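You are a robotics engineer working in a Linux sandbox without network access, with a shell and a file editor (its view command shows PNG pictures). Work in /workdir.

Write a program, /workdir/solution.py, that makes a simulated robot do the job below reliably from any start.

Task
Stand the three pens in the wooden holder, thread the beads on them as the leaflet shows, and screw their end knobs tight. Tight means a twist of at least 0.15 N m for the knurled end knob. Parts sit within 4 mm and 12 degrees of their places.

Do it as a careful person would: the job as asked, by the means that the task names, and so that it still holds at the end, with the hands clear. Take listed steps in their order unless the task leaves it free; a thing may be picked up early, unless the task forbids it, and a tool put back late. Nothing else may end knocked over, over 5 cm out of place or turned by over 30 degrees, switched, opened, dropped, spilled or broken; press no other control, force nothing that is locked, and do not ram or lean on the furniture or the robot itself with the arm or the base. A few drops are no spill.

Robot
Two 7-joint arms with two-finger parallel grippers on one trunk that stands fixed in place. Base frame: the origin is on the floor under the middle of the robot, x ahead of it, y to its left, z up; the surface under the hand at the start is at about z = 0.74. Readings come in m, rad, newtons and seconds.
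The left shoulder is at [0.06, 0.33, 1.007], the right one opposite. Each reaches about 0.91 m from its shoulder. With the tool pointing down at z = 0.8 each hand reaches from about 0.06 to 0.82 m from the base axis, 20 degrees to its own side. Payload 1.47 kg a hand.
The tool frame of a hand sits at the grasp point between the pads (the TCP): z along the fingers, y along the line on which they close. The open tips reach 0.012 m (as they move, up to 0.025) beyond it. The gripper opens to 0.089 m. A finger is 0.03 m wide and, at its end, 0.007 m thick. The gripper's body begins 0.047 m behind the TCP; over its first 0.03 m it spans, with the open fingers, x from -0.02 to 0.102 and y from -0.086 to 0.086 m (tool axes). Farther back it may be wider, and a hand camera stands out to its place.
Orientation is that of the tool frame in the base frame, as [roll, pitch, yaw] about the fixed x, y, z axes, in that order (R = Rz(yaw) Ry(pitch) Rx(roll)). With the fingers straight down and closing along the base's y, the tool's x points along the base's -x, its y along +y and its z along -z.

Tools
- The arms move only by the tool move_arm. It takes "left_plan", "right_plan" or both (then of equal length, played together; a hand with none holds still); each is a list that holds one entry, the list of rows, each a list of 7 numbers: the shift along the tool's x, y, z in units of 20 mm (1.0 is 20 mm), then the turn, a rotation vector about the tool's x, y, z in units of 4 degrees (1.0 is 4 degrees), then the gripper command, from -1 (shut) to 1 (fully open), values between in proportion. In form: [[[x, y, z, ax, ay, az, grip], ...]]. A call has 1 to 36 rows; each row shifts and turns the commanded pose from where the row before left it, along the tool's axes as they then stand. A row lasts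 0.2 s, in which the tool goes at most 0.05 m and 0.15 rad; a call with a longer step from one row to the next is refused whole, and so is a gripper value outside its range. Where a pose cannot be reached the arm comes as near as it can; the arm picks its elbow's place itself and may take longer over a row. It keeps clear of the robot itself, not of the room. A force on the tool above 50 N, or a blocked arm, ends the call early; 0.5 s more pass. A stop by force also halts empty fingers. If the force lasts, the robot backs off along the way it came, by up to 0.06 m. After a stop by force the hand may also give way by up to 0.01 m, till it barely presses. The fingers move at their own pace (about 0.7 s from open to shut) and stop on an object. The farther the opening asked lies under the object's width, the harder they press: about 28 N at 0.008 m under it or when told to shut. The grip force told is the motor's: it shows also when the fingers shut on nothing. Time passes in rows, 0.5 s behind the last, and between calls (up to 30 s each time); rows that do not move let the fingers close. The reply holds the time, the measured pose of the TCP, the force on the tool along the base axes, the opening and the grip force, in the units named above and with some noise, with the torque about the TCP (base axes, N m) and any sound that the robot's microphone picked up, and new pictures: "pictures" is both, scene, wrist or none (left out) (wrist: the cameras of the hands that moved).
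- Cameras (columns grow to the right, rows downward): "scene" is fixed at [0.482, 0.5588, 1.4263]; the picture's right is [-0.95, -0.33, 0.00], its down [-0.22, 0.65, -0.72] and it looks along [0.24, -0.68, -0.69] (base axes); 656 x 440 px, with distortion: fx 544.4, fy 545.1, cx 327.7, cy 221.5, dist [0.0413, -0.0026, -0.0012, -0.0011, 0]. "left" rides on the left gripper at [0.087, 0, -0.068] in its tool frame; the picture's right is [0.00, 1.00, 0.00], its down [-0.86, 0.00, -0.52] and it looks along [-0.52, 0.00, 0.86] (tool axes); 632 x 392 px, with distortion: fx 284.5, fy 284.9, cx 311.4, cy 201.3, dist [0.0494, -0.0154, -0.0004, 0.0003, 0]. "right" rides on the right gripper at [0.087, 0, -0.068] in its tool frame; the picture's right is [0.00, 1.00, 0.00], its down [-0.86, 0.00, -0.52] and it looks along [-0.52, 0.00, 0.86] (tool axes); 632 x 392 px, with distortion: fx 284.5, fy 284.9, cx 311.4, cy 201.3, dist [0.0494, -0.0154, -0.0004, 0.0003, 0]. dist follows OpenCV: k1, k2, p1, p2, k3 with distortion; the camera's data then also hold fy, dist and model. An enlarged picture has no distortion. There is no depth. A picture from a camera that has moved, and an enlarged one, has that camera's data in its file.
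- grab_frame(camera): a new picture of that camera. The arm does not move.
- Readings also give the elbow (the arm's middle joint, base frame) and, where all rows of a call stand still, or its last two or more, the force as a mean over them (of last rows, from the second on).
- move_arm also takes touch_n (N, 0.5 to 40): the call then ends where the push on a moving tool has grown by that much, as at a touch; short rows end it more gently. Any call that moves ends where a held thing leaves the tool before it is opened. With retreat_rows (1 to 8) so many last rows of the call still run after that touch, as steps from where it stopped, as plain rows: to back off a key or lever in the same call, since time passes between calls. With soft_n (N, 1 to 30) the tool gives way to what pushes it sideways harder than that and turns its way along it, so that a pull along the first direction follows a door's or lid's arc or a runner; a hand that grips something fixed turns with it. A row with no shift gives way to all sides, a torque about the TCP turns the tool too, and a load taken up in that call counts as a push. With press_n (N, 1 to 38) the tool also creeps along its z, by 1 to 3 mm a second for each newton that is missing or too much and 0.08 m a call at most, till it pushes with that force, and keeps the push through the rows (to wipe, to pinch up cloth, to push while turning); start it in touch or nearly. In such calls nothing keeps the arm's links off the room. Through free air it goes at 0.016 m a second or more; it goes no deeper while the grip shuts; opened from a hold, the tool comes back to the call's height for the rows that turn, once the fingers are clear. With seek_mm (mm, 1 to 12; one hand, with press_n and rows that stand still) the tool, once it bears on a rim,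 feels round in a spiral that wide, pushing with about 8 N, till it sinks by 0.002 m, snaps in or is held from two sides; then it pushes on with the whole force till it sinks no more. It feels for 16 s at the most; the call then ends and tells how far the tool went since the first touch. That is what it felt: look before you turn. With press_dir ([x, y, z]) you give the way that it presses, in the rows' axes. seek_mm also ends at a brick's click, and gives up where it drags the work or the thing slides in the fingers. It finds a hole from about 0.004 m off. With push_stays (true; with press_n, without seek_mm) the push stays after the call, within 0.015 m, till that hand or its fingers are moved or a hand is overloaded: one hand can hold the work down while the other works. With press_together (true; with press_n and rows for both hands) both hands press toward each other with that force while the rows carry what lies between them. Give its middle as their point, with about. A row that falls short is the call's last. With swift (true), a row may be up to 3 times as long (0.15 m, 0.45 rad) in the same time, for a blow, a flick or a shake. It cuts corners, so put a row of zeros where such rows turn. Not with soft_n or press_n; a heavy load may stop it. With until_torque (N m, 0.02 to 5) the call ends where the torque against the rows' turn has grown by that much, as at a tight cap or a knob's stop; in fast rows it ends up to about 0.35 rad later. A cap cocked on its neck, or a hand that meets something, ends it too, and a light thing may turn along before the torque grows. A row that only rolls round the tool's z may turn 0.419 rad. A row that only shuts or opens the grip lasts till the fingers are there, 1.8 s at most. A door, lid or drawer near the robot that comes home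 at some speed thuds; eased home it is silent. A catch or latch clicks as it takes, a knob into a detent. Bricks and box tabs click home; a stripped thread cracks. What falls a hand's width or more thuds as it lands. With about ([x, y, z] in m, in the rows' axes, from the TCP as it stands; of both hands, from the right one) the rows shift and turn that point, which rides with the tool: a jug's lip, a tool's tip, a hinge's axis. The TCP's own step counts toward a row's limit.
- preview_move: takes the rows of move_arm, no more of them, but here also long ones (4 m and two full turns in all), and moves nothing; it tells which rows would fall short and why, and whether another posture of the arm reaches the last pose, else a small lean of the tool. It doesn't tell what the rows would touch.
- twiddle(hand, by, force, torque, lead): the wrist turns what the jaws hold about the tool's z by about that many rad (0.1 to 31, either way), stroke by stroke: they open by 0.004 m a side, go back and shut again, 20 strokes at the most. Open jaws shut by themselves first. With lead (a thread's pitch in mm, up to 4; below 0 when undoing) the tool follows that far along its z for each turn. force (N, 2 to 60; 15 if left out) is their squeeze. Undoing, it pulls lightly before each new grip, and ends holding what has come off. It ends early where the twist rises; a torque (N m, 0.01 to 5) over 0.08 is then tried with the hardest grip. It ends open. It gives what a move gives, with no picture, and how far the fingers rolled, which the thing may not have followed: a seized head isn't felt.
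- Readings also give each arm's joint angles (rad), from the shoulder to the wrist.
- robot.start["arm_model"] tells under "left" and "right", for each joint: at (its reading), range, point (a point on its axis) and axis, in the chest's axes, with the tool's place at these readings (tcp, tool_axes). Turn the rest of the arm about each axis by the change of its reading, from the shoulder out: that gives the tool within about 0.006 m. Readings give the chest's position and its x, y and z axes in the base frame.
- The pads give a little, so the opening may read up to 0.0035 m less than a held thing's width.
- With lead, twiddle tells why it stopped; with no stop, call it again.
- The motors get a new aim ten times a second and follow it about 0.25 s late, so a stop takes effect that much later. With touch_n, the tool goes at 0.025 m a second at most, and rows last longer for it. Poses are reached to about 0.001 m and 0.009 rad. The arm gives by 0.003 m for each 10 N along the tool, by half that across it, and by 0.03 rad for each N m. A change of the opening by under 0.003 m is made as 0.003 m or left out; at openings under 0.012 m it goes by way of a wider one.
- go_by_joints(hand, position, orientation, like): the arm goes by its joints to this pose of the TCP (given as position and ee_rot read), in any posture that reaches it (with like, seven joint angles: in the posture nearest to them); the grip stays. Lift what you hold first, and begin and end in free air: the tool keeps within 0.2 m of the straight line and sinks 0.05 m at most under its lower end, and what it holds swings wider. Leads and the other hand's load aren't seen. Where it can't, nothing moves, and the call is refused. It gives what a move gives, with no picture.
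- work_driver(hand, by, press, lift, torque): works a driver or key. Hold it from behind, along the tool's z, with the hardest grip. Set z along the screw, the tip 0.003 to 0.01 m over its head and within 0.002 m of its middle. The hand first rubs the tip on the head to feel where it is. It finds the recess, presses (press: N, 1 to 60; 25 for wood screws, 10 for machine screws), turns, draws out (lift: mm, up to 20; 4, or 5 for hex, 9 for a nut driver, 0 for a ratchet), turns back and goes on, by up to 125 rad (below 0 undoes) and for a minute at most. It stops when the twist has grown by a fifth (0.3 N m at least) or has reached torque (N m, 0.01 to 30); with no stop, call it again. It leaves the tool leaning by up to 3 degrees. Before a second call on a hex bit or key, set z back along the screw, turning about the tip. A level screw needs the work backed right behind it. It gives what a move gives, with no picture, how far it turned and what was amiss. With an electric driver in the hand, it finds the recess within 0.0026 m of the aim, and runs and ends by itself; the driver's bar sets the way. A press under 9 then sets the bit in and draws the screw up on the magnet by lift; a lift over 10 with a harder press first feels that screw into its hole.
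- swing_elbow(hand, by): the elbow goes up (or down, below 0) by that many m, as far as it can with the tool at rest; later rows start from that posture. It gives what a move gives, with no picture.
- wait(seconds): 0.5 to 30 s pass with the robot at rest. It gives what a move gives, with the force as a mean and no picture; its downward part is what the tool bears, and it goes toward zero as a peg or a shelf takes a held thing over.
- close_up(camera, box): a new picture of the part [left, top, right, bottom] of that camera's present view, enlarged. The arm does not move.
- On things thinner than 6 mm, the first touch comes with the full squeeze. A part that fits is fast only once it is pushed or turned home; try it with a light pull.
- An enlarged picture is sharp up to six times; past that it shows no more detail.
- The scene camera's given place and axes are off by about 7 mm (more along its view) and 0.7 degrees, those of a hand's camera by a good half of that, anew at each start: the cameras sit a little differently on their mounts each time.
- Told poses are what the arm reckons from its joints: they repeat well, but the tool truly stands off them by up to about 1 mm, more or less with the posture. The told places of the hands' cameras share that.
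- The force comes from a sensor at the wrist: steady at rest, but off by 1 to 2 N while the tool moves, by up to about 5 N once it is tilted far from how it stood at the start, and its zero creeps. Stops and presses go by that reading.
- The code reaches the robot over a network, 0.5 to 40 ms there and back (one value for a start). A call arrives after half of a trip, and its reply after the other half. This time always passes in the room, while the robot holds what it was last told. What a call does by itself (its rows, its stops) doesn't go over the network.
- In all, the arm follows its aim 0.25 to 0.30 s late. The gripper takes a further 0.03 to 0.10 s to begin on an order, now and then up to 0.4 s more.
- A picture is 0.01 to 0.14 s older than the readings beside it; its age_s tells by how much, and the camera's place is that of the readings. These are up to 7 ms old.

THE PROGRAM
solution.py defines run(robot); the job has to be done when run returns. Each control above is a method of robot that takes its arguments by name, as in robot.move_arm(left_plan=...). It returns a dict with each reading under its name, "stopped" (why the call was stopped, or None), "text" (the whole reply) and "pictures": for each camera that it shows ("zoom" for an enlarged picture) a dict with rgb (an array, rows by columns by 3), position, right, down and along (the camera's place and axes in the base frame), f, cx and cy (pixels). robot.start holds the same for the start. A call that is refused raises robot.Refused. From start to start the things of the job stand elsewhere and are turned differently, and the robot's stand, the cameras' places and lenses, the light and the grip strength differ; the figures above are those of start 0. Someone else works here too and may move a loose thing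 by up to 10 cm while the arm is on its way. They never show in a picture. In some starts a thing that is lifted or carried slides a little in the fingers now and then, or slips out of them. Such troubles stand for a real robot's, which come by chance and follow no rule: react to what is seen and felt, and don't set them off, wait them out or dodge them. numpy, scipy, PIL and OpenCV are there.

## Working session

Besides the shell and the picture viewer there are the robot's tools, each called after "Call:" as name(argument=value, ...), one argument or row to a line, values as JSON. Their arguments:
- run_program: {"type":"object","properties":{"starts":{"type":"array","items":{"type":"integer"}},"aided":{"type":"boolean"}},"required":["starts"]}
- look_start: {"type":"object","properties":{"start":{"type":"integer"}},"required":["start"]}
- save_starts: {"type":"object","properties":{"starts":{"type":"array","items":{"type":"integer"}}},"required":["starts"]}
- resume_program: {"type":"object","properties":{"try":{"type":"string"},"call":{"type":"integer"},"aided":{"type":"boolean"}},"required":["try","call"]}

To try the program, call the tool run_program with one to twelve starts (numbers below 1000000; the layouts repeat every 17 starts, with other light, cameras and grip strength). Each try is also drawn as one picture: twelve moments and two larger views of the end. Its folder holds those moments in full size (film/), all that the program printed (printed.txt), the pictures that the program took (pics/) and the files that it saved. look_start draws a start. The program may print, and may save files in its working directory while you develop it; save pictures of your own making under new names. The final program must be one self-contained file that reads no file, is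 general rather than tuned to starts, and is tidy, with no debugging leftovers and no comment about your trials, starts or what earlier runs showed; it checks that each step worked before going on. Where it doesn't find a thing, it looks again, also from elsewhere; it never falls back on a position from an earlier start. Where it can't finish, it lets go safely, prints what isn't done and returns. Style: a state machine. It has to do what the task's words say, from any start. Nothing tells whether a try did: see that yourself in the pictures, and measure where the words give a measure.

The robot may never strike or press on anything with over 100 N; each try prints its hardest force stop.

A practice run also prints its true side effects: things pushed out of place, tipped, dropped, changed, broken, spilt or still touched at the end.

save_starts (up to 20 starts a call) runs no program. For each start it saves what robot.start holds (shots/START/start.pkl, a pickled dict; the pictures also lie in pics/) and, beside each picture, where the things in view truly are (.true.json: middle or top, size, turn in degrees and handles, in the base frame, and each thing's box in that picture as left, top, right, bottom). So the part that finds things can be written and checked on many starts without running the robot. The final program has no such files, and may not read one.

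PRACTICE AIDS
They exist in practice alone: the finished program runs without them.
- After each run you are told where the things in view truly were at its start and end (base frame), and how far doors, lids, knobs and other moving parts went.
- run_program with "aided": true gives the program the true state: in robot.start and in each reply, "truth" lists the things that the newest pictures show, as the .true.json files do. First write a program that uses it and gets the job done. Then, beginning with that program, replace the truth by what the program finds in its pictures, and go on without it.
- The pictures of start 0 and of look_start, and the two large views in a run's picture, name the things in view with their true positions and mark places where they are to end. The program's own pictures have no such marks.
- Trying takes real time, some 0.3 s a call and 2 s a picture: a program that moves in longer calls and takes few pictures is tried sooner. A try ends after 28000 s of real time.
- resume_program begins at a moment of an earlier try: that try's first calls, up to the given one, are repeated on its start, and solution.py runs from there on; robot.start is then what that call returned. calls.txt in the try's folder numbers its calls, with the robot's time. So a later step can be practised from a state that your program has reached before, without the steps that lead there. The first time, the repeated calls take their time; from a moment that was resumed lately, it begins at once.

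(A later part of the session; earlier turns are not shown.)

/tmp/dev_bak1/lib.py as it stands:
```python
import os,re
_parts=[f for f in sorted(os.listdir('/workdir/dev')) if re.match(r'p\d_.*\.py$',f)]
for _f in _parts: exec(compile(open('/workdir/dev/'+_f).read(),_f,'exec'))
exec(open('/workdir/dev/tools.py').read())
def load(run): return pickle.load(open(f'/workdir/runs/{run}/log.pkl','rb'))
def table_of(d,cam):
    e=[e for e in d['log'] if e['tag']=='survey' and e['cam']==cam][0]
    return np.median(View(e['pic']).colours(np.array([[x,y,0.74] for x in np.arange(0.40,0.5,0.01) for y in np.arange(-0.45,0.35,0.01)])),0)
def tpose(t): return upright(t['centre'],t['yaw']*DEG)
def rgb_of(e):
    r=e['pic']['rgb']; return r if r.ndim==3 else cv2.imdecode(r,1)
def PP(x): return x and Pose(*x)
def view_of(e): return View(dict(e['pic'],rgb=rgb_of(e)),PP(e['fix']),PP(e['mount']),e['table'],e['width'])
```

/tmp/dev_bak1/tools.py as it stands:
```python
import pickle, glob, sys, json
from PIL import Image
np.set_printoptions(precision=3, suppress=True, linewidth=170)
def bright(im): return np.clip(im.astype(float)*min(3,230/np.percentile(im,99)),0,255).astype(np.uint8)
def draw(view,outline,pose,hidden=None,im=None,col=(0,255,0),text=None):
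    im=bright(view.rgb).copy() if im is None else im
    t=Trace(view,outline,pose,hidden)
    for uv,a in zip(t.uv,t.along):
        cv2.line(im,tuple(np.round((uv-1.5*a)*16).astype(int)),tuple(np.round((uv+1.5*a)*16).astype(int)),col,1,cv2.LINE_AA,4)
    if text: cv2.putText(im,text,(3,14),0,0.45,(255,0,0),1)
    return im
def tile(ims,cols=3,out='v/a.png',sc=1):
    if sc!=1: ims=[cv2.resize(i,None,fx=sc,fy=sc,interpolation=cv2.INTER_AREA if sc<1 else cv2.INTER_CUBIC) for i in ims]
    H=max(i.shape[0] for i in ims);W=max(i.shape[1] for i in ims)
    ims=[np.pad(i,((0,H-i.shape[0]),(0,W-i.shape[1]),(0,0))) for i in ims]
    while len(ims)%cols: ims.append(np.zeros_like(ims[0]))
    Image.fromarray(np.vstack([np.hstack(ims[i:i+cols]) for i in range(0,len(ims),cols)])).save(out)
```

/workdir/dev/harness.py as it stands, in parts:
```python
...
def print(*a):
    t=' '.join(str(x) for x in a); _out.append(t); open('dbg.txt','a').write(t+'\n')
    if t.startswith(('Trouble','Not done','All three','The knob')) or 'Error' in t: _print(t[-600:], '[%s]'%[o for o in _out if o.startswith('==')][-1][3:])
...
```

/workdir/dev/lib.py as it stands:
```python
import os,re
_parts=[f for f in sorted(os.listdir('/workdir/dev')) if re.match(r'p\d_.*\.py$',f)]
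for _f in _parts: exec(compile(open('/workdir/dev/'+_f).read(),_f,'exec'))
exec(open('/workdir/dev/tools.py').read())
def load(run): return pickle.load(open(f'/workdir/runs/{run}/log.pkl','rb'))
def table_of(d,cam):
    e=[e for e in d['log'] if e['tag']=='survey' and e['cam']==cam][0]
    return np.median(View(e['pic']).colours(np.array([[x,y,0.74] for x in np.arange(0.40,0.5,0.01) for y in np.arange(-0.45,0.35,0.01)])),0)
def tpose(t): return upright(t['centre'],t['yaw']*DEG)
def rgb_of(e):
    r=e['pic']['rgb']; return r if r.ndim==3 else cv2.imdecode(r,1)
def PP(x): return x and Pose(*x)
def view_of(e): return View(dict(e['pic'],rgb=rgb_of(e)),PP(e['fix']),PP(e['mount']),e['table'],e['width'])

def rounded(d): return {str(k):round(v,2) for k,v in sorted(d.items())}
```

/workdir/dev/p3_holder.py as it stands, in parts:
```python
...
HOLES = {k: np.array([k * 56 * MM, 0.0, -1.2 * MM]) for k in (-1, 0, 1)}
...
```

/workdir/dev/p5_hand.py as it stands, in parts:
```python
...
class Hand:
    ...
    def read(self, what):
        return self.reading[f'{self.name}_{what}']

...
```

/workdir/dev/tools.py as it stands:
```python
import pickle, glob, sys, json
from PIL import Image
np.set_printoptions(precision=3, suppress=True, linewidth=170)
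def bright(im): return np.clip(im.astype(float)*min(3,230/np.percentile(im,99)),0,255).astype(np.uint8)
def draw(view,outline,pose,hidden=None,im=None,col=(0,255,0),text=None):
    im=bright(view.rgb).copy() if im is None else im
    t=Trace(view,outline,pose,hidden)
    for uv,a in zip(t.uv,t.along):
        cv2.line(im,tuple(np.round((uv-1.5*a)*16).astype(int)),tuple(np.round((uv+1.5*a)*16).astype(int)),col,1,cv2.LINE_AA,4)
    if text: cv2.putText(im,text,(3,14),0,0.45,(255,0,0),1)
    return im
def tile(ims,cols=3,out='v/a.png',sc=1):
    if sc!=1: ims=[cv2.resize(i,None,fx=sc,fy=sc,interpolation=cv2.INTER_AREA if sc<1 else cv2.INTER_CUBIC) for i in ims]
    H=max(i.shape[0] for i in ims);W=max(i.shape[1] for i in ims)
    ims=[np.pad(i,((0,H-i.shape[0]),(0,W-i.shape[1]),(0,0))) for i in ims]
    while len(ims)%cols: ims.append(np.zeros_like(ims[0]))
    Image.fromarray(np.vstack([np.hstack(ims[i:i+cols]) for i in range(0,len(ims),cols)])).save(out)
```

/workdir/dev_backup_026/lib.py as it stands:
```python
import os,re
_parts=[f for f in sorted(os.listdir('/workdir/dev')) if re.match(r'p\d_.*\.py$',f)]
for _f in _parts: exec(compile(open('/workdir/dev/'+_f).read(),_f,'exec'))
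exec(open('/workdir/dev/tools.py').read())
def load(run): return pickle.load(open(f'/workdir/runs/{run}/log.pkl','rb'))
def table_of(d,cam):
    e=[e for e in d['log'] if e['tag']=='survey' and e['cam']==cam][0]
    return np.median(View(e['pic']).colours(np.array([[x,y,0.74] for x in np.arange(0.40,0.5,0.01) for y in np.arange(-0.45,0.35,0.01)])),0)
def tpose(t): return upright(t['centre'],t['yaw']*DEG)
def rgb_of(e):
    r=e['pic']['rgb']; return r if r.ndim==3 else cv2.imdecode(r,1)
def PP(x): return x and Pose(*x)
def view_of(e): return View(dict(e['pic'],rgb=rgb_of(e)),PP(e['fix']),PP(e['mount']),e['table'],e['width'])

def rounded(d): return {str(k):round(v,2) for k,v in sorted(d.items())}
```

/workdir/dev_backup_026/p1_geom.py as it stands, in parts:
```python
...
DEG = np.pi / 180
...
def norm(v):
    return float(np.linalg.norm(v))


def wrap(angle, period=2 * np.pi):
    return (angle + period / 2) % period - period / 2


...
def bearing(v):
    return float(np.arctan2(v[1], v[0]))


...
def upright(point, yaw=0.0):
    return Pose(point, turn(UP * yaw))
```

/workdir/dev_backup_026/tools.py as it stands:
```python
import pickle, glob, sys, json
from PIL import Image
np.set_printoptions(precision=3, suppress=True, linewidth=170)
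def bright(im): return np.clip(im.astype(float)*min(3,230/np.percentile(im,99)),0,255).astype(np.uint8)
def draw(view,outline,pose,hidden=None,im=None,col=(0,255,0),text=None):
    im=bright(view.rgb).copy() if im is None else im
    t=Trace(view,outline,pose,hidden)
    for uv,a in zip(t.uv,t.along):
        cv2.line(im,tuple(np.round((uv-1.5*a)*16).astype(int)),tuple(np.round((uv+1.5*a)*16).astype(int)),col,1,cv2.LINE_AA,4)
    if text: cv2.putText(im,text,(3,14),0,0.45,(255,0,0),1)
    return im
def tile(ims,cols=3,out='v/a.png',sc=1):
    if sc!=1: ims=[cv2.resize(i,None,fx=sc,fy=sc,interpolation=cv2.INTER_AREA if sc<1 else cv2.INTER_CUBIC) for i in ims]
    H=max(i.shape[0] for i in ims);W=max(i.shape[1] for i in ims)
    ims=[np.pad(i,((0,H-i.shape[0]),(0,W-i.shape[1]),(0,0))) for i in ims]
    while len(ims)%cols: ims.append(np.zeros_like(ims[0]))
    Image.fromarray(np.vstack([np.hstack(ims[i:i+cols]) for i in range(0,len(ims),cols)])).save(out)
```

```bash
cd /workdir && cat > dev/t13.py <<'E'
exec(open('/workdir/dev/lib.py').read())
for run in ['022_start0','022_start4']+['027_start%d'%s for s in (0,4,8,11,12,13)]:
    d=load(run); seated=[l for l in open(f'/workdir/runs/{run}/dbg.txt') if l.startswith('   seated')]; k=0
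    for i,e in enumerate(d['log']):
        if e['tag']!='stand_pen': continue
        T={x['name']:x for x in e['truth']}; pen=T.get(e['part'].split()[0]+' bead pen'); H=T['wooden pen holder']
        hole=upright(H['centre'],H['yaw']*DEG); hk=min((hole(HOLES[j]) for j in HOLES),key=lambda p:norm((p-pen['centre'])[:2]))
        print(run[-7:],i,e['part'],'w %.1f'%(e['width']*1000),'spin',round(wrap(pen['yaw']-H['yaw'],60)),'tilt',pen['tilt'],'off',((pen['centre']-hk)[:2]*1000).round(1),'hold err',round(wrap(bearing(e['holder'][1][:,0])/DEG-H['yaw'],180),1),seated[k].strip()[7:60]); k+=1
print(pen)
E
python dev/t13.py
```

```text
_start0 27 purple pen w 13.5 spin 0 tilt 0 off [-1.2  0.4] hold err -0.1 None 7 [-0.102 -0.57   6.875] [1.4, -7.3, -0.7]
_start0 41 teal pen w 13.5 spin 0 tilt 1 off [0. 2.] hold err 0.5 None 14 [ 0.412 -0.062 13.953] [1.4, -8.6, -0.7]
_start0 51 pink pen w 13.5 spin 0 tilt 0 off [-0.8 -0.4] hold err 0.6 None 11 [ 0.256 -0.421 11.446] [1.5, -7.2, -1.0]
_start4 27 pink pen w 13.7 spin 0 tilt 0 off [-1.2 -0.6] hold err 0.2 None 1 [ 0.521  0.146 -0.095] [-0.1, -1.2, -1.8]
_start4 37 teal pen w 13.7 spin -1 tilt 0 off [-2.  0.] hold err -0.4 None 0 [ 0.066 -0.359  0.187] [0.2, -1.3, -2.4]
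_start4 47 purple pen w 13.7 spin 0 tilt 1 off [-0.8  0.6] hold err 0.5 None 0 [-0.059 -0.415 -0.009] [0.7, -1.4, -2.8]
_start0 27 purple pen w 13.5 spin 0 tilt 0 off [-0.2  0.4] hold err -0.2 None 6 [0.457 0.076 5.517] [1.5, -7.0, -0.9]
_start0 37 teal pen w 13.5 spin 0 tilt 2 off [0. 2.] hold err -0.1 None 14 [ 0.002 -0.319 13.428] [1.4, -8.5, -0.8]
_start0 47 pink pen w 12.9 spin -19 tilt 2 off [0.2 1.6] hold err -0.1 stopped in row 9 (le 13 [ 0.404  0.041 20.544] [1.6, 
_start0 51 pink pen w 12.9 spin -19 tilt 2 off [0.2 1.6] hold err -0.1 stopped in row 9 (le 12 [ 0.128 -0.524 19.571] [1.9, 
_start0 55 pink pen w 12.9 spin -20 tilt 1 off [0.2 1.6] hold err -0.1 stopped in row 9 (le 12 [-1.026 -0.525 19.504] [-0.6,
_start0 59 pink pen w 12.9 spin -21 tilt 1 off [0.2 1.6] hold err -0.2 stopped in row 9 (le 12 [ 0.967 -0.742 19.3  ] [1.6, 
_start0 63 pink pen w 12.0 spin 1 tilt 1 off [0.2 1.6] hold err -0.1 stopped in row 9 (le 9 [ 0.128 -0.645 20.153] [1.8, -
_start0 67 pink pen w 12.0 spin 1 tilt 1 off [0.2 1.6] hold err 0.2 stopped in row 9 (le 8 [ 0.098 -0.044 21.954] [1.3, -
_start0 71 pink pen w 12.0 spin 1 tilt 1 off [0.2 0.6] hold err 0.2 stopped in row 10 (l 8 [-0.029 -0.563 19.242] [1.5, -
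_start0 75 pink pen w 12.0 spin 1 tilt 0 off [-0.8  1.6] hold err 0.2 stopped in row 9 (le 8 [ 0.188 -0.079 20.289] [2.1, -
_start4 27 pink pen w 13.7 spin 1 tilt 0 off [-1.2 -1.6] hold err 0.4 None 0 [-0.052 -0.149 -0.255] [0.0, -1.2, -2.5]
_start4 37 teal pen w 13.7 spin 1 tilt 0 off [0. 0.] hold err 0.5 None 0 [ 0.057 -0.123  0.794] [0.4, -1.1, -2.5]
_start4 47 purple pen w 13.7 spin 1 tilt 0 off [0.2 0.6] hold err 0.4 None 2 [0.594 0.093 0.975] [0.3, -1.4, -2.6]
_start8 27 pink pen w 13.5 spin 1 tilt 0 off [-0.2 -0.6] hold err 0.2 None 1 [-0.088 -0.312  1.887] [0.1, 0.3, -0.3]
_start8 37 teal pen w 13.5 spin 0 tilt 0 off [0. 0.] hold err 0.2 None 1 [ 0.597 -0.344  0.794] [0.2, -0.1, -0.4]
_start8 47 purple pen w 13.5 spin -1 tilt 1 off [-0.6 -1.4] hold err -0.5 None 1 [0.157 0.021 0.933] [0.0, -0.1, 0.8]
start11 27 purple pen w 13.6 spin 0 tilt 1 off [ 0.8 -0.6] hold err 0.0 stopped in row 8 (le 2 [-0.004  0.441 22.995] [0.4, -
start11 31 purple pen w 13.6 spin 0 tilt 1 off [ 0.8 -0.6] hold err 0.4 stopped in row 8 (le 2 [ 0.21  -0.058 22.696] [0.1, 0
start11 35 purple pen w 13.6 spin -1 tilt 0 off [-0.4 -0.6] hold err -0.4 stopped in row 8 (le 0 [-0.454 -0.288 22.914] [0.1, 0
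start11 39 purple pen w 13.6 spin -1 tilt 0 off [-0.4 -0.6] hold err -0.3 None 0 [0.732 0.462 0.343] [0.2, 0.2, -0.6]
start11 49 teal pen w 13.6 spin -1 tilt 1 off [ 1. -1.] hold err -0.4 stopped in row 8 (le 2 [ 0.333  0.002 23.199] [0.4, 1
start11 53 teal pen w 13.6 spin -1 tilt 1 off [ 0. -1.] hold err -0.4 None 0 [0.067 0.075 0.613] [0.2, 0.8, 0.3]
start11 63 pink pen w 13.6 spin -1 tilt 1 off [-0.6 -1.4] hold err -0.6 None 4 [0.444 0.151 4.695] [-0.3, 1.1, 2.3]
start12 25 purple pen w 13.4 spin 8 tilt 2 off [-1.2  0.4] hold err 0.3 stopped in row 9 (le 14 [-0.077 -0.319 19.52 ] [-0.4,
start12 29 purple pen w 13.4 spin 8 tilt 2 off [-1.2  1.4] hold err 0.2 stopped in row 10 (l 13 [ 0.328 -0.272 19.803] [0.0, 
start12 33 purple pen w 13.1 spin 17 tilt 2 off [-0.2  2.4] hold err 0.1 stopped in row 9 (le 14 [-0.394 -0.991 19.77 ] [-0.3,
start12 37 purple pen w 12.8 spin 18 tilt 2 off [0.8 3.4] hold err 0.1 stopped in row 9 (le 14 [-0.193 -0.488 20.983] [0.1, 
start12 41 purple pen w 12.8 spin 18 tilt 2 off [-0.2  3.4] hold err 0.0 stopped in row 9 (le 14 [-0.217 -0.451 20.677] [-0.3,
start12 45 purple pen w 12.8 spin 20 tilt 3 off [0.8 3.4] hold err -0.3 stopped in row 9 (le 13 [-0.175  0.204 20.014] [-0.4,
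start12 49 purple pen w 12.2 spin 2 tilt 2 off [1.8 1.4] hold err -0.3 stopped in row 9 (le 13 [ 0.125 -0.593 20.701] [-0.3,
start12 53 purple pen w 12.2 spin 2 tilt 2 off [1.8 1.4] hold err -0.3 stopped in row 9 (le 13 [ 0.126 -0.594 20.632] [-0.5,
start13 27 purple pen w 13.6 spin 0 tilt 1 off [-0.2 -0.6] hold err 0.4 stopped in row 8 (le 0 [ 0.136 -0.061 22.18 ] [1.9, 3
start13 31 purple pen w 12.9 spin 20 tilt 0 off [-0.4  0.4] hold err -0.3 stopped in row 8 (le 0 [ 0.15  -0.219 21.201] [2.5, 4
start13 35 purple pen w 12.9 spin 21 tilt 1 off [-0.4  0.4] hold err -0.3 stopped in row 8 (le 1 [-0.363  0.34  21.721] [1.4, 2
start13 39 purple pen w 12.9 spin 22 tilt 1 off [-0.4  0.4] hold err -0.2 stopped in row 8 (le 2 [ 0.583  0.148 21.368] [2.3, 3
start13 43 purple pen w 12.2 spin -7 tilt 2 off [-0.4  0.4] hold err -0.1 stopped in row 9 (le 2 [ 0.289 -0.296 20.734] [1.7, 3
start13 47 purple pen w 12.2 spin -5 tilt 2 off [-0.4  1.4] hold err -0.1 stopped in row 9 (le 2 [-0.234  0.204 21.059] [2.4, 3
start13 51 purple pen w 12.2 spin -4 tilt 2 off [-0.4 -0.6] hold err 0.1 stopped in row 9 (le 2 [ 0.484  0.153 20.014] [1.9, 3
start13 55 purple pen w 12.2 spin -2 tilt 2 off [-0.4 -0.6] hold err 0.1 stopped in row 9 (le 2 [ 0.043 -0.162 21.094] [2.1, 3
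{'name': 'purple bead pen', 'centre': [0.363, 0.002, 0.872], 'size': [0.012, 0.014, 0.14], 'yaw': -105.0, 'tilt': 2, 'foot_top_z': [0.802, 0.942]}
```

```bash
cd /workdir && cat > dev/t14.py <<'E'
exec(open('/workdir/dev/lib.py').read())
ims=[]
for run,i in (('027_start0',26),('027_start0',46),('027_start12',24),('027_start13',30),('027_start11',26),('027_start8',46)):
    e=load(run)['log'][i]; im=bright(rgb_of(e))[:300,200:430].copy(); cv2.putText(im,f'{run[-7:]} {i}',(3,14),0,0.45,(255,0,0),1); ims.append(im)
tile(ims,3,sc=1.8)
E
python dev/t14.py
```

```text
(no output)
```

View /workdir/v/a.png

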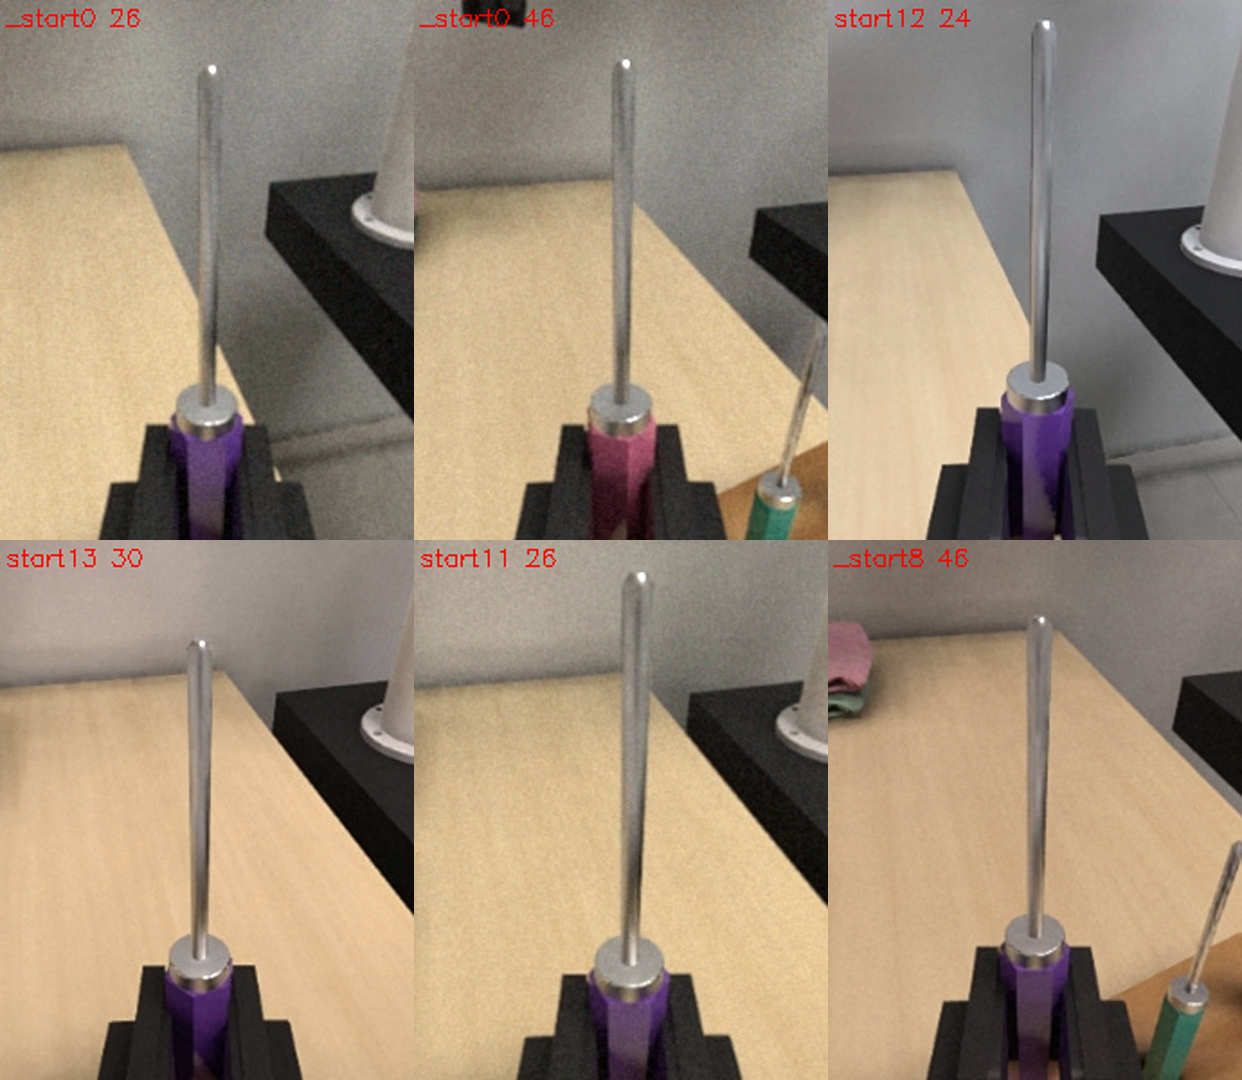

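```bash
cd /workdir && grep -A400 "find_part knob of the pink" runs/027_start4/dbg.txt | cut -c1-230 | head -150
```

```text
== 348 find_part knob of the pink pen t=471
   [call 350 ['right hand out of reach, approached as far as the arm can: row 1']]
   elbow right [0.0118, -0.364, 1.2991] [0.0118, -0.364, 1.2991] [-0.04 -0.04 -0.5 ]
   candidate [0.548 0.231 0.752] [0.88, 0.31] [0.548 0.23  0.753] [0.009 0.002 1.   ]
== 353 pick_turned knob of the pink pen t=478
   grasp left -6 [ 0.  0. 18.] [ 0.  0. -1.]
   part [-0.314  0.296 -1.04 ] [547.552 230.728 752.427] {'flat': 0.92, 'rim': 0.81, 'shoulder': 0.48}
   part [-0.138  0.146 -0.792] [547.414 230.874 751.635] {'flat': 0.66, 'rim': 0.69, 'shoulder': 0.55}
== 361 start_knob knob of the pink pen t=488
   rod [-2.145 -1.787  0.006] {'edge': 0.99, 'rod': 0.93, 'top': 0.65}
   held [-0.139  0.112 18.236] [ 0.133  0.    18.466] [ 0.02  -0.005 -1.   ] [0.89] 0.0139
   held [-0.071  0.072 18.156] [-0.132  0.111 18.229] [ 0.023 -0.    -1.   ] [0.84] 0.0139
   miss [ 0.223 -0.783  2.873]
   depth 2.13 [ 0.523  0.217 -2.127]
   threaded [-2.048 -1.259  3.91 ] {'flat': 0.78, 'rim': 0.87, 'shoulder': 0.75}
== 373 hold_pen knob of the pink pen t=506
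   keeper 0.012 [-1.2, -0.7, 2.2] [0.597, 0.574, -0.354, 2.334, 1.597, 1.614, -2.878] [0.2359, -0.232, 1.226]
== 380 run_down knob of the pink pen t=523
   threaded [-0.049 -1.111  4.318] {'flat': 0.99, 'rim': 0.85, 'shoulder': 0.72}
   stroke 20.2 0.09 turned 300 8.4 None w 0.0137 0.0137 z 20.0 0.0 [2.2, 1.6, 0.6] 27.8 [(-8, 0.891)]
   stroke 19.8 0.09 turned 300 13.6 None w 0.0139 0.0139 z 19.2 0.01 [3.5, 1.9, -0.1] 28.1 [(52, 0.891)]
   stroke 19.4 0.09 turned 300 18.8 None w 0.0137 0.0137 z 18.8 -0.01 [2.6, 1.5, 0.1] 28.4 [(112, 0.89)]
   stroke 19.0 0.09 turned 300 24.1 None w 0.0137 0.0137 z 18.3 0.0 [2.5, 1.9, 0.4] 27.4 [(172, 0.89)]
   stroke 18.6 0.09 turned 300 29.3 None w 0.0139 0.0139 z 17.8 0.01 [2.1, 0.7, 0.2] 27.9 [(-129, 0.889)]
   stroke 18.2 0.09 turned 300 34.6 None w 0.0137 0.0137 z 17.5 0.0 [3.0, 0.9, 0.0] 27.8 [(-69, 0.888)]
   stroke 17.8 0.09 turned 174 37.6 ): the torque grew by the amount w 0.0137 0.0137 z 17.3 -0.08 [-0.6, 0.6, 0.6] 28.3 [(118, 0.888)]
== 423 tighten_knob knob of the pink pen t=596
   stroke 14.5 0.16 turned 300 42.8 None w 0.0137 0.0137 z 14.3 0.09 [1.9, -1.0, 0.5] 28.2 [(-143, 0.887)]
   stroke 14.0 0.16 turned 122 45.0 : the torque grew by the amount  w 0.0137 0.0137 z 14.0 -0.04 [1.8, -0.1, 0.1] 27.5 [(-169, 0.887)]
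   stroke 13.5 0.16 turned 119 47.0 : the torque grew by the amount  w 0.0137 0.0137 z 13.7 -0.05 [1.5, -0.1, 0.9] 28.1 [(-175, 0.887)]
   stroke 17.5 0.16 turned 21 47.4 : the torque grew by the amount  w 0.0137 0.0137 z 17.3 -0.05 [1.3, -0.5, 0.4] 27.6 [(-174, 0.888)]
== 453 find_part knob of the teal pen t=644
   [call 455 ['right hand out of reach, approached as far as the arm can: row 1']]
   elbow right [0.0111, -0.3651, 1.2991] [0.0111, -0.3651, 1.2991] [-0.66 -0.78 -1.43]
   candidate [0.546 0.175 0.752] [0.84, 0.27] [0.546 0.175 0.754] [0.008 0.    1.   ]
== 458 pick_turned knob of the teal pen t=650
   grasp left -9 [ 0.  0. 18.] [ 0.  0. -1.]
   part [-0.349 -0.029 -0.486] [545.48  174.859 753.05 ] {'flat': 0.94, 'rim': 0.86, 'shoulder': 0.59}
   part [-0.205  0.115 -1.07 ] [545.275 174.975 751.98 ] {'flat': 0.79, 'rim': 0.73, 'shoulder': 0.59}
== 466 start_knob knob of the teal pen t=660
   rod [-1.184 -1.792  0.002] {'edge': 0.99, 'rod': 0.99, 'top': 0.63}
   held [ 0.005  0.139 18.685] [ 0.047 -0.    18.52 ] [ 0.016  0.002 -1.   ] [0.86] 0.0139
   held [-0.125  0.141 18.806] [ 0.094  0.136 18.588] [ 0.017  0.001 -1.   ] [0.9] 0.0139
   miss [-0.21   0.542  3.1  ]
   depth 2.2 [ 0.09   0.142 -2.2  ]
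   threaded [-1.503 -1.303  3.701] {'flat': 0.97, 'rim': 0.87, 'shoulder': 0.71}
== 478 hold_pen knob of the teal pen t=678
   keeper 0.012 [-1.2, -0.4, 2.1] [0.344, 0.639, -0.098, 2.142, 1.518, 1.503, -2.777] [0.266, -0.2621, 1.2111]
== 485 run_down knob of the teal pen t=696
   threaded [ 0.755 -1.926  3.4  ] {'flat': 0.91, 'rim': 0.87, 'shoulder': 0.7}
   stroke 20.2 0.09 turned 300 8.4 None w 0.0137 0.0137 z 19.6 0.0 [1.8, 1.7, -0.1] 28.2 [(-2, 0.891)]
   stroke 19.8 0.09 turned 300 13.6 None w 0.0139 0.0139 z 19.1 0.0 [1.7, 1.3, 0.0] 28.0 [(58, 0.89)]
   stroke 19.4 0.09 turned 300 18.8 None w 0.0137 0.0137 z 19.0 0.0 [2.2, 1.2, 0.2] 27.8 [(118, 0.89)]
   stroke 19.0 0.09 turned 300 24.1 None w 0.0137 0.0137 z 18.5 0.0 [-0.1, 0.2, 0.0] 28.0 [(177, 0.889)]
   stroke 18.6 0.09 turned 300 29.3 None w 0.0139 0.0139 z 18.1 -0.01 [0.9, 0.5, -0.1] 27.4 [(-123, 0.889)]
   stroke 18.2 0.09 turned 300 34.6 None w 0.0139 0.0137 z 17.8 0.01 [0.8, 0.7, -0.1] 27.8 [(-63, 0.888)]
   stroke 17.8 0.09 turned 164 37.4 : the torque grew by the amount  w 0.0137 0.0137 z 17.8 -0.05 [0.0, -1.1, 0.2] 28.5 [(134, 0.888)]
== 528 tighten_knob knob of the teal pen t=766
   stroke 14.5 0.16 turned 112 39.4 : the torque grew by the amount  w 0.0137 0.0137 z 14.0 -0.04 [1.7, 0.2, 0.2] 28.0 [(65, 0.888)]
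   stroke 14.0 0.16 turned 300 44.6 None w 0.0137 0.0137 z 13.9 0.07 [1.7, 0.4, -0.1] 28.1 [(-108, 0.888)]
   stroke 13.5 0.16 turned 248 49.0 ): the torque grew by the amount w 0.0137 0.0137 z 13.6 -0.06 [1.5, -0.1, 0.3] 28.0 [(-147, 0.887)]
   stroke 17.5 0.16 turned 47 49.8 : the torque grew by the amount  w 0.0137 0.0137 z 17.4 -0.08 [1.5, -0.5, 0.2] 28.2 [(-147, 0.888)]
   elbow left [0.0782, 0.6021, 1.127] [0.0157, 0.454, 1.274] [-0.36 -0.08 -0.29]
   unwind left [-2.225, 0.552, 2.255, 2.429, -0.447, 0.953, -0.12] [0.307, -0.365, -0.349, 2.452, -0.058, 0.873, -0.431] [0.01, 0.3651, 1.2978] [-0.5  0.1 -0.2]
== 560 find_part knob of the purple pen t=822
   [call 562 ['right hand out of reach, approached as far as the arm can: row 1']]
   elbow right [0.011, -0.365, 1.298] [0.011, -0.365, 1.298] [-1.12 -0.36  0.21]
   candidate [0.55  0.287 0.752] [0.89, 0.33] [0.55  0.287 0.753] [ 0.009 -0.002  1.   ]
== 565 pick_turned knob of the purple pen t=828
   grasp left -3 [ 0.  0. 18.] [ 0.  0. -1.]
   part [-0.198  0.019 -0.819] [549.895 286.857 752.327] {'flat': 0.91, 'rim': 0.8, 'shoulder': 0.66}
   part [ 0.031 -0.121  0.027] [549.926 286.736 752.354] {'flat': 0.66, 'rim': 0.71, 'shoulder': 0.72}
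== 573 start_knob knob of the purple pen t=838
   holder moved 7.5
   rod [2.103 0.5   0.001] {'edge': 0.34, 'rod': 0.59, 'top': 0.2}
   held [-0.872  0.125 18.601] [-0.431  0.    18.046] [ 0.013 -0.009 -1.   ] [0.93] 0.0139
   held [-0.848  0.106 18.563] [-0.447  0.11  18.139] [ 0.014 -0.006 -1.   ] [0.89] 0.0139
   miss [-0.272 -0.239  2.628]
   depth 1.17 [ 0.428  0.261 -1.172]
   threaded [-6.072  4.584 -3.922] {'flat': 0.41, 'rim': 0.33, 'shoulder': 0.25}
Trouble: the knob of the purple pen is not in its place.
== 585 recover knob of the purple pen t=856
== 587 find_part knob of the purple pen t=858
   candidate [ 0.371 -0.042  0.752] [0.48, 0.37, 0.56, 0.5] [ 0.369 -0.042  0.752] [ 0.049  0.037 -0.998]
Trouble: the knob of the purple pen cannot be reached.
== 591 recover knob of the purple pen t=864
== 593 find_part knob of the purple pen t=870
   candidate [ 0.197 -0.254  0.752] [0.6, 0.56, 0.68, 0.65] [ 0.201 -0.249  0.752] [-0.498  0.582 -0.643]
Trouble: the knob of the purple pen cannot be reached.
== 597 recover knob of the purple pen t=873
== 599 find_part knob of the purple pen t=880
   candidate [0.661 0.299 0.752] [0.35, 0.25, 0.43, 0.37] [0.66  0.298 0.752] [-0.014  0.779 -0.627]
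   candidate [0.655 0.169 0.752] [0.41, 0.33, 0.53, 0.51] [0.655 0.169 0.751] [ 0.093  0.711 -0.697]
   candidate [0.725 0.134 0.752] [0.3, 0.27, 0.43, 0.43] [0.724 0.134 0.752] [-0.454  0.89  -0.039]
   candidate [0.732 0.315 0.752] [0.32, 0.23, 0.33, 0.42] [0.728 0.312 0.752] [0.342 0.654 0.675]
   candidate [0.666 0.282 0.752] [0.38, 0.31, 0.46, 0.49] [0.659 0.282 0.753] [-0.951  0.289  0.112]
   candidate [0.602 0.206 0.752] [0.26, 0.28, 0.45, 0.46] [0.599 0.208 0.752] [-0.948 -0.03   0.318]
   candidate [0.6   0.155 0.752] [0.37, 0.33, 0.38, 0.42] [0.598 0.155 0.752] [0.025 0.941 0.338]
   candidate [0.656 0.155 0.752] [0.4, 0.32, 0.46, 0.44] [0.654 0.155 0.752] [-0.014  0.695 -0.719]
   candidate [0.602 0.187 0.752] [0.0, 0.0, 0.0, 0.0] [0.602 0.187 0.752] [0. 0. 1.]
   candidate [0.611 0.422 0.752] [0.4, 0.29, 0.54, 0.51] [0.61  0.421 0.752] [-0.477  0.472 -0.741]
   candidate [0.584 0.411 0.752] [0.38, 0.37, 0.56, 0.54] [0.585 0.41  0.752] [ 0.771  0.011 -0.637]
== 614 pick_turned knob of the purple pen t=884
   grasp left 1 [-10.     -0.     18.256] [ 0.  0. -1.]
Trouble: left arm: the pose is out of reach.
== 615 recover knob of the purple pen t=921
== 617 find_part knob of the purple pen t=923
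Trouble: left arm: the pose is out of reach.
== 618 recover knob of the purple pen t=926
== 620 find_part knob of the purple pen t=927
   candidate [0.606 0.303 0.752] [0.44, 0.38, 0.6, 0.52] [0.605 0.303 0.751] [-0.046 -0.047 -0.998]
== 623 pick_turned knob of the purple pen t=929
   grasp left -91 [-10.   0.  18.] [ 0.  0. -1.]
   part [-0.632 -3.484  0.519] [604.636 299.849 751.993] {'rim': 0.35}
Trouble: the knob of the purple pen is not where it was.
== 625 recover knob of the purple pen t=936
== 627 find_part knob of the purple pen t=938
   candidate [0.606 0.302 0.752] [0.44, 0.27, 0.55, 0.43] [0.605 0.299 0.75 ] [ 0.009 -0.531 -0.847]
== 630 pick_turned knob of the purple pen t=942
   grasp left -89 [-10.   0.  18.] [ 0.  0. -1.]
   part [-4.381  0.751 -1.128] [600.885 299.699 749.365] {'rim': 0.41}
Trouble: the knob of the purple pen is not where it was.
== 632 recover knob of the purple pen t=950
== 634 find_part knob of the purple pen t=952
   candidate [0.661 0.3   0.752] [0.38, 0.3, 0.51, 0.42] [0.66  0.297 0.75 ] [ 0.146 -0.508 -0.849]
   candidate [0.606 0.302 0.752] [0.4, 0.26, 0.5, 0.45] [0.604 0.301 0.753] [-0.317  0.645 -0.696]
   candidate [0.661 0.283 0.752] [0.4, 0.28, 0.49, 0.41] [0.665 0.278 0.752] [ 1.    -0.023  0.011]
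   candidate [0.603 0.283 0.752] [0.36, 0.31, 0.47, 0.47] [0.603 0.281 0.753] [-0.075 -0.766 -0.639]
   candidate [0.526 0.143 0.752] [0.39, 0.31, 0.45, 0.45] [0.526 0.142 0.752] [ 0.055 -0.728 -0.684]
   candidate [0.503 0.255 0.752] [0.0, 0.0, 0.0, 0.0] [0.503 0.255 0.752] [0. 0. 1.]
   candidate [0.598 0.173 0.752] [0.31, 0.41, 0.55, 0.56] [0.599 0.172 0.752] [-0.025 -0.811  0.585]
   candidate [0.6   0.227 0.752] [0.32, 0.39, 0.52, 0.55] [0.599 0.226 0.752] [ 0.939 -0.066  0.338]
   candidate [0.529 0.47  0.752] [0.41, 0.41, 0.55, 0.57] [0.529 0.472 0.752] [-0.899  0.258  0.353]
   candidate [0.6   0.439 0.752] [0.36, 0.29, 0.43, 0.5] [0.601 0.439 0.753] [0.303 0.688 0.659]
   candidate [0.573 0.435 0.752] [0.46, 0.32, 0.58, 0.56] [0.573 0.434 0.753] [-0.49   0.605 -0.628]
== 649 pick_turned knob of the purple pen t=955
   grasp left 129 [-10.     -0.     18.242] [ 0.  0. -1.]
Trouble: left arm: the pose is out of reach.
margins {'left elbow': (0.602, 554, 'tighten_knob/park/travel'), 'left': (0.18, 'q7', 530, 'tighten_knob/stroke'), 'right elbow': (0.474, 1, 'survey'), 'right': (0.16, 'q7', 451, 'tighten_knob/withdraw')} t 994.8
```

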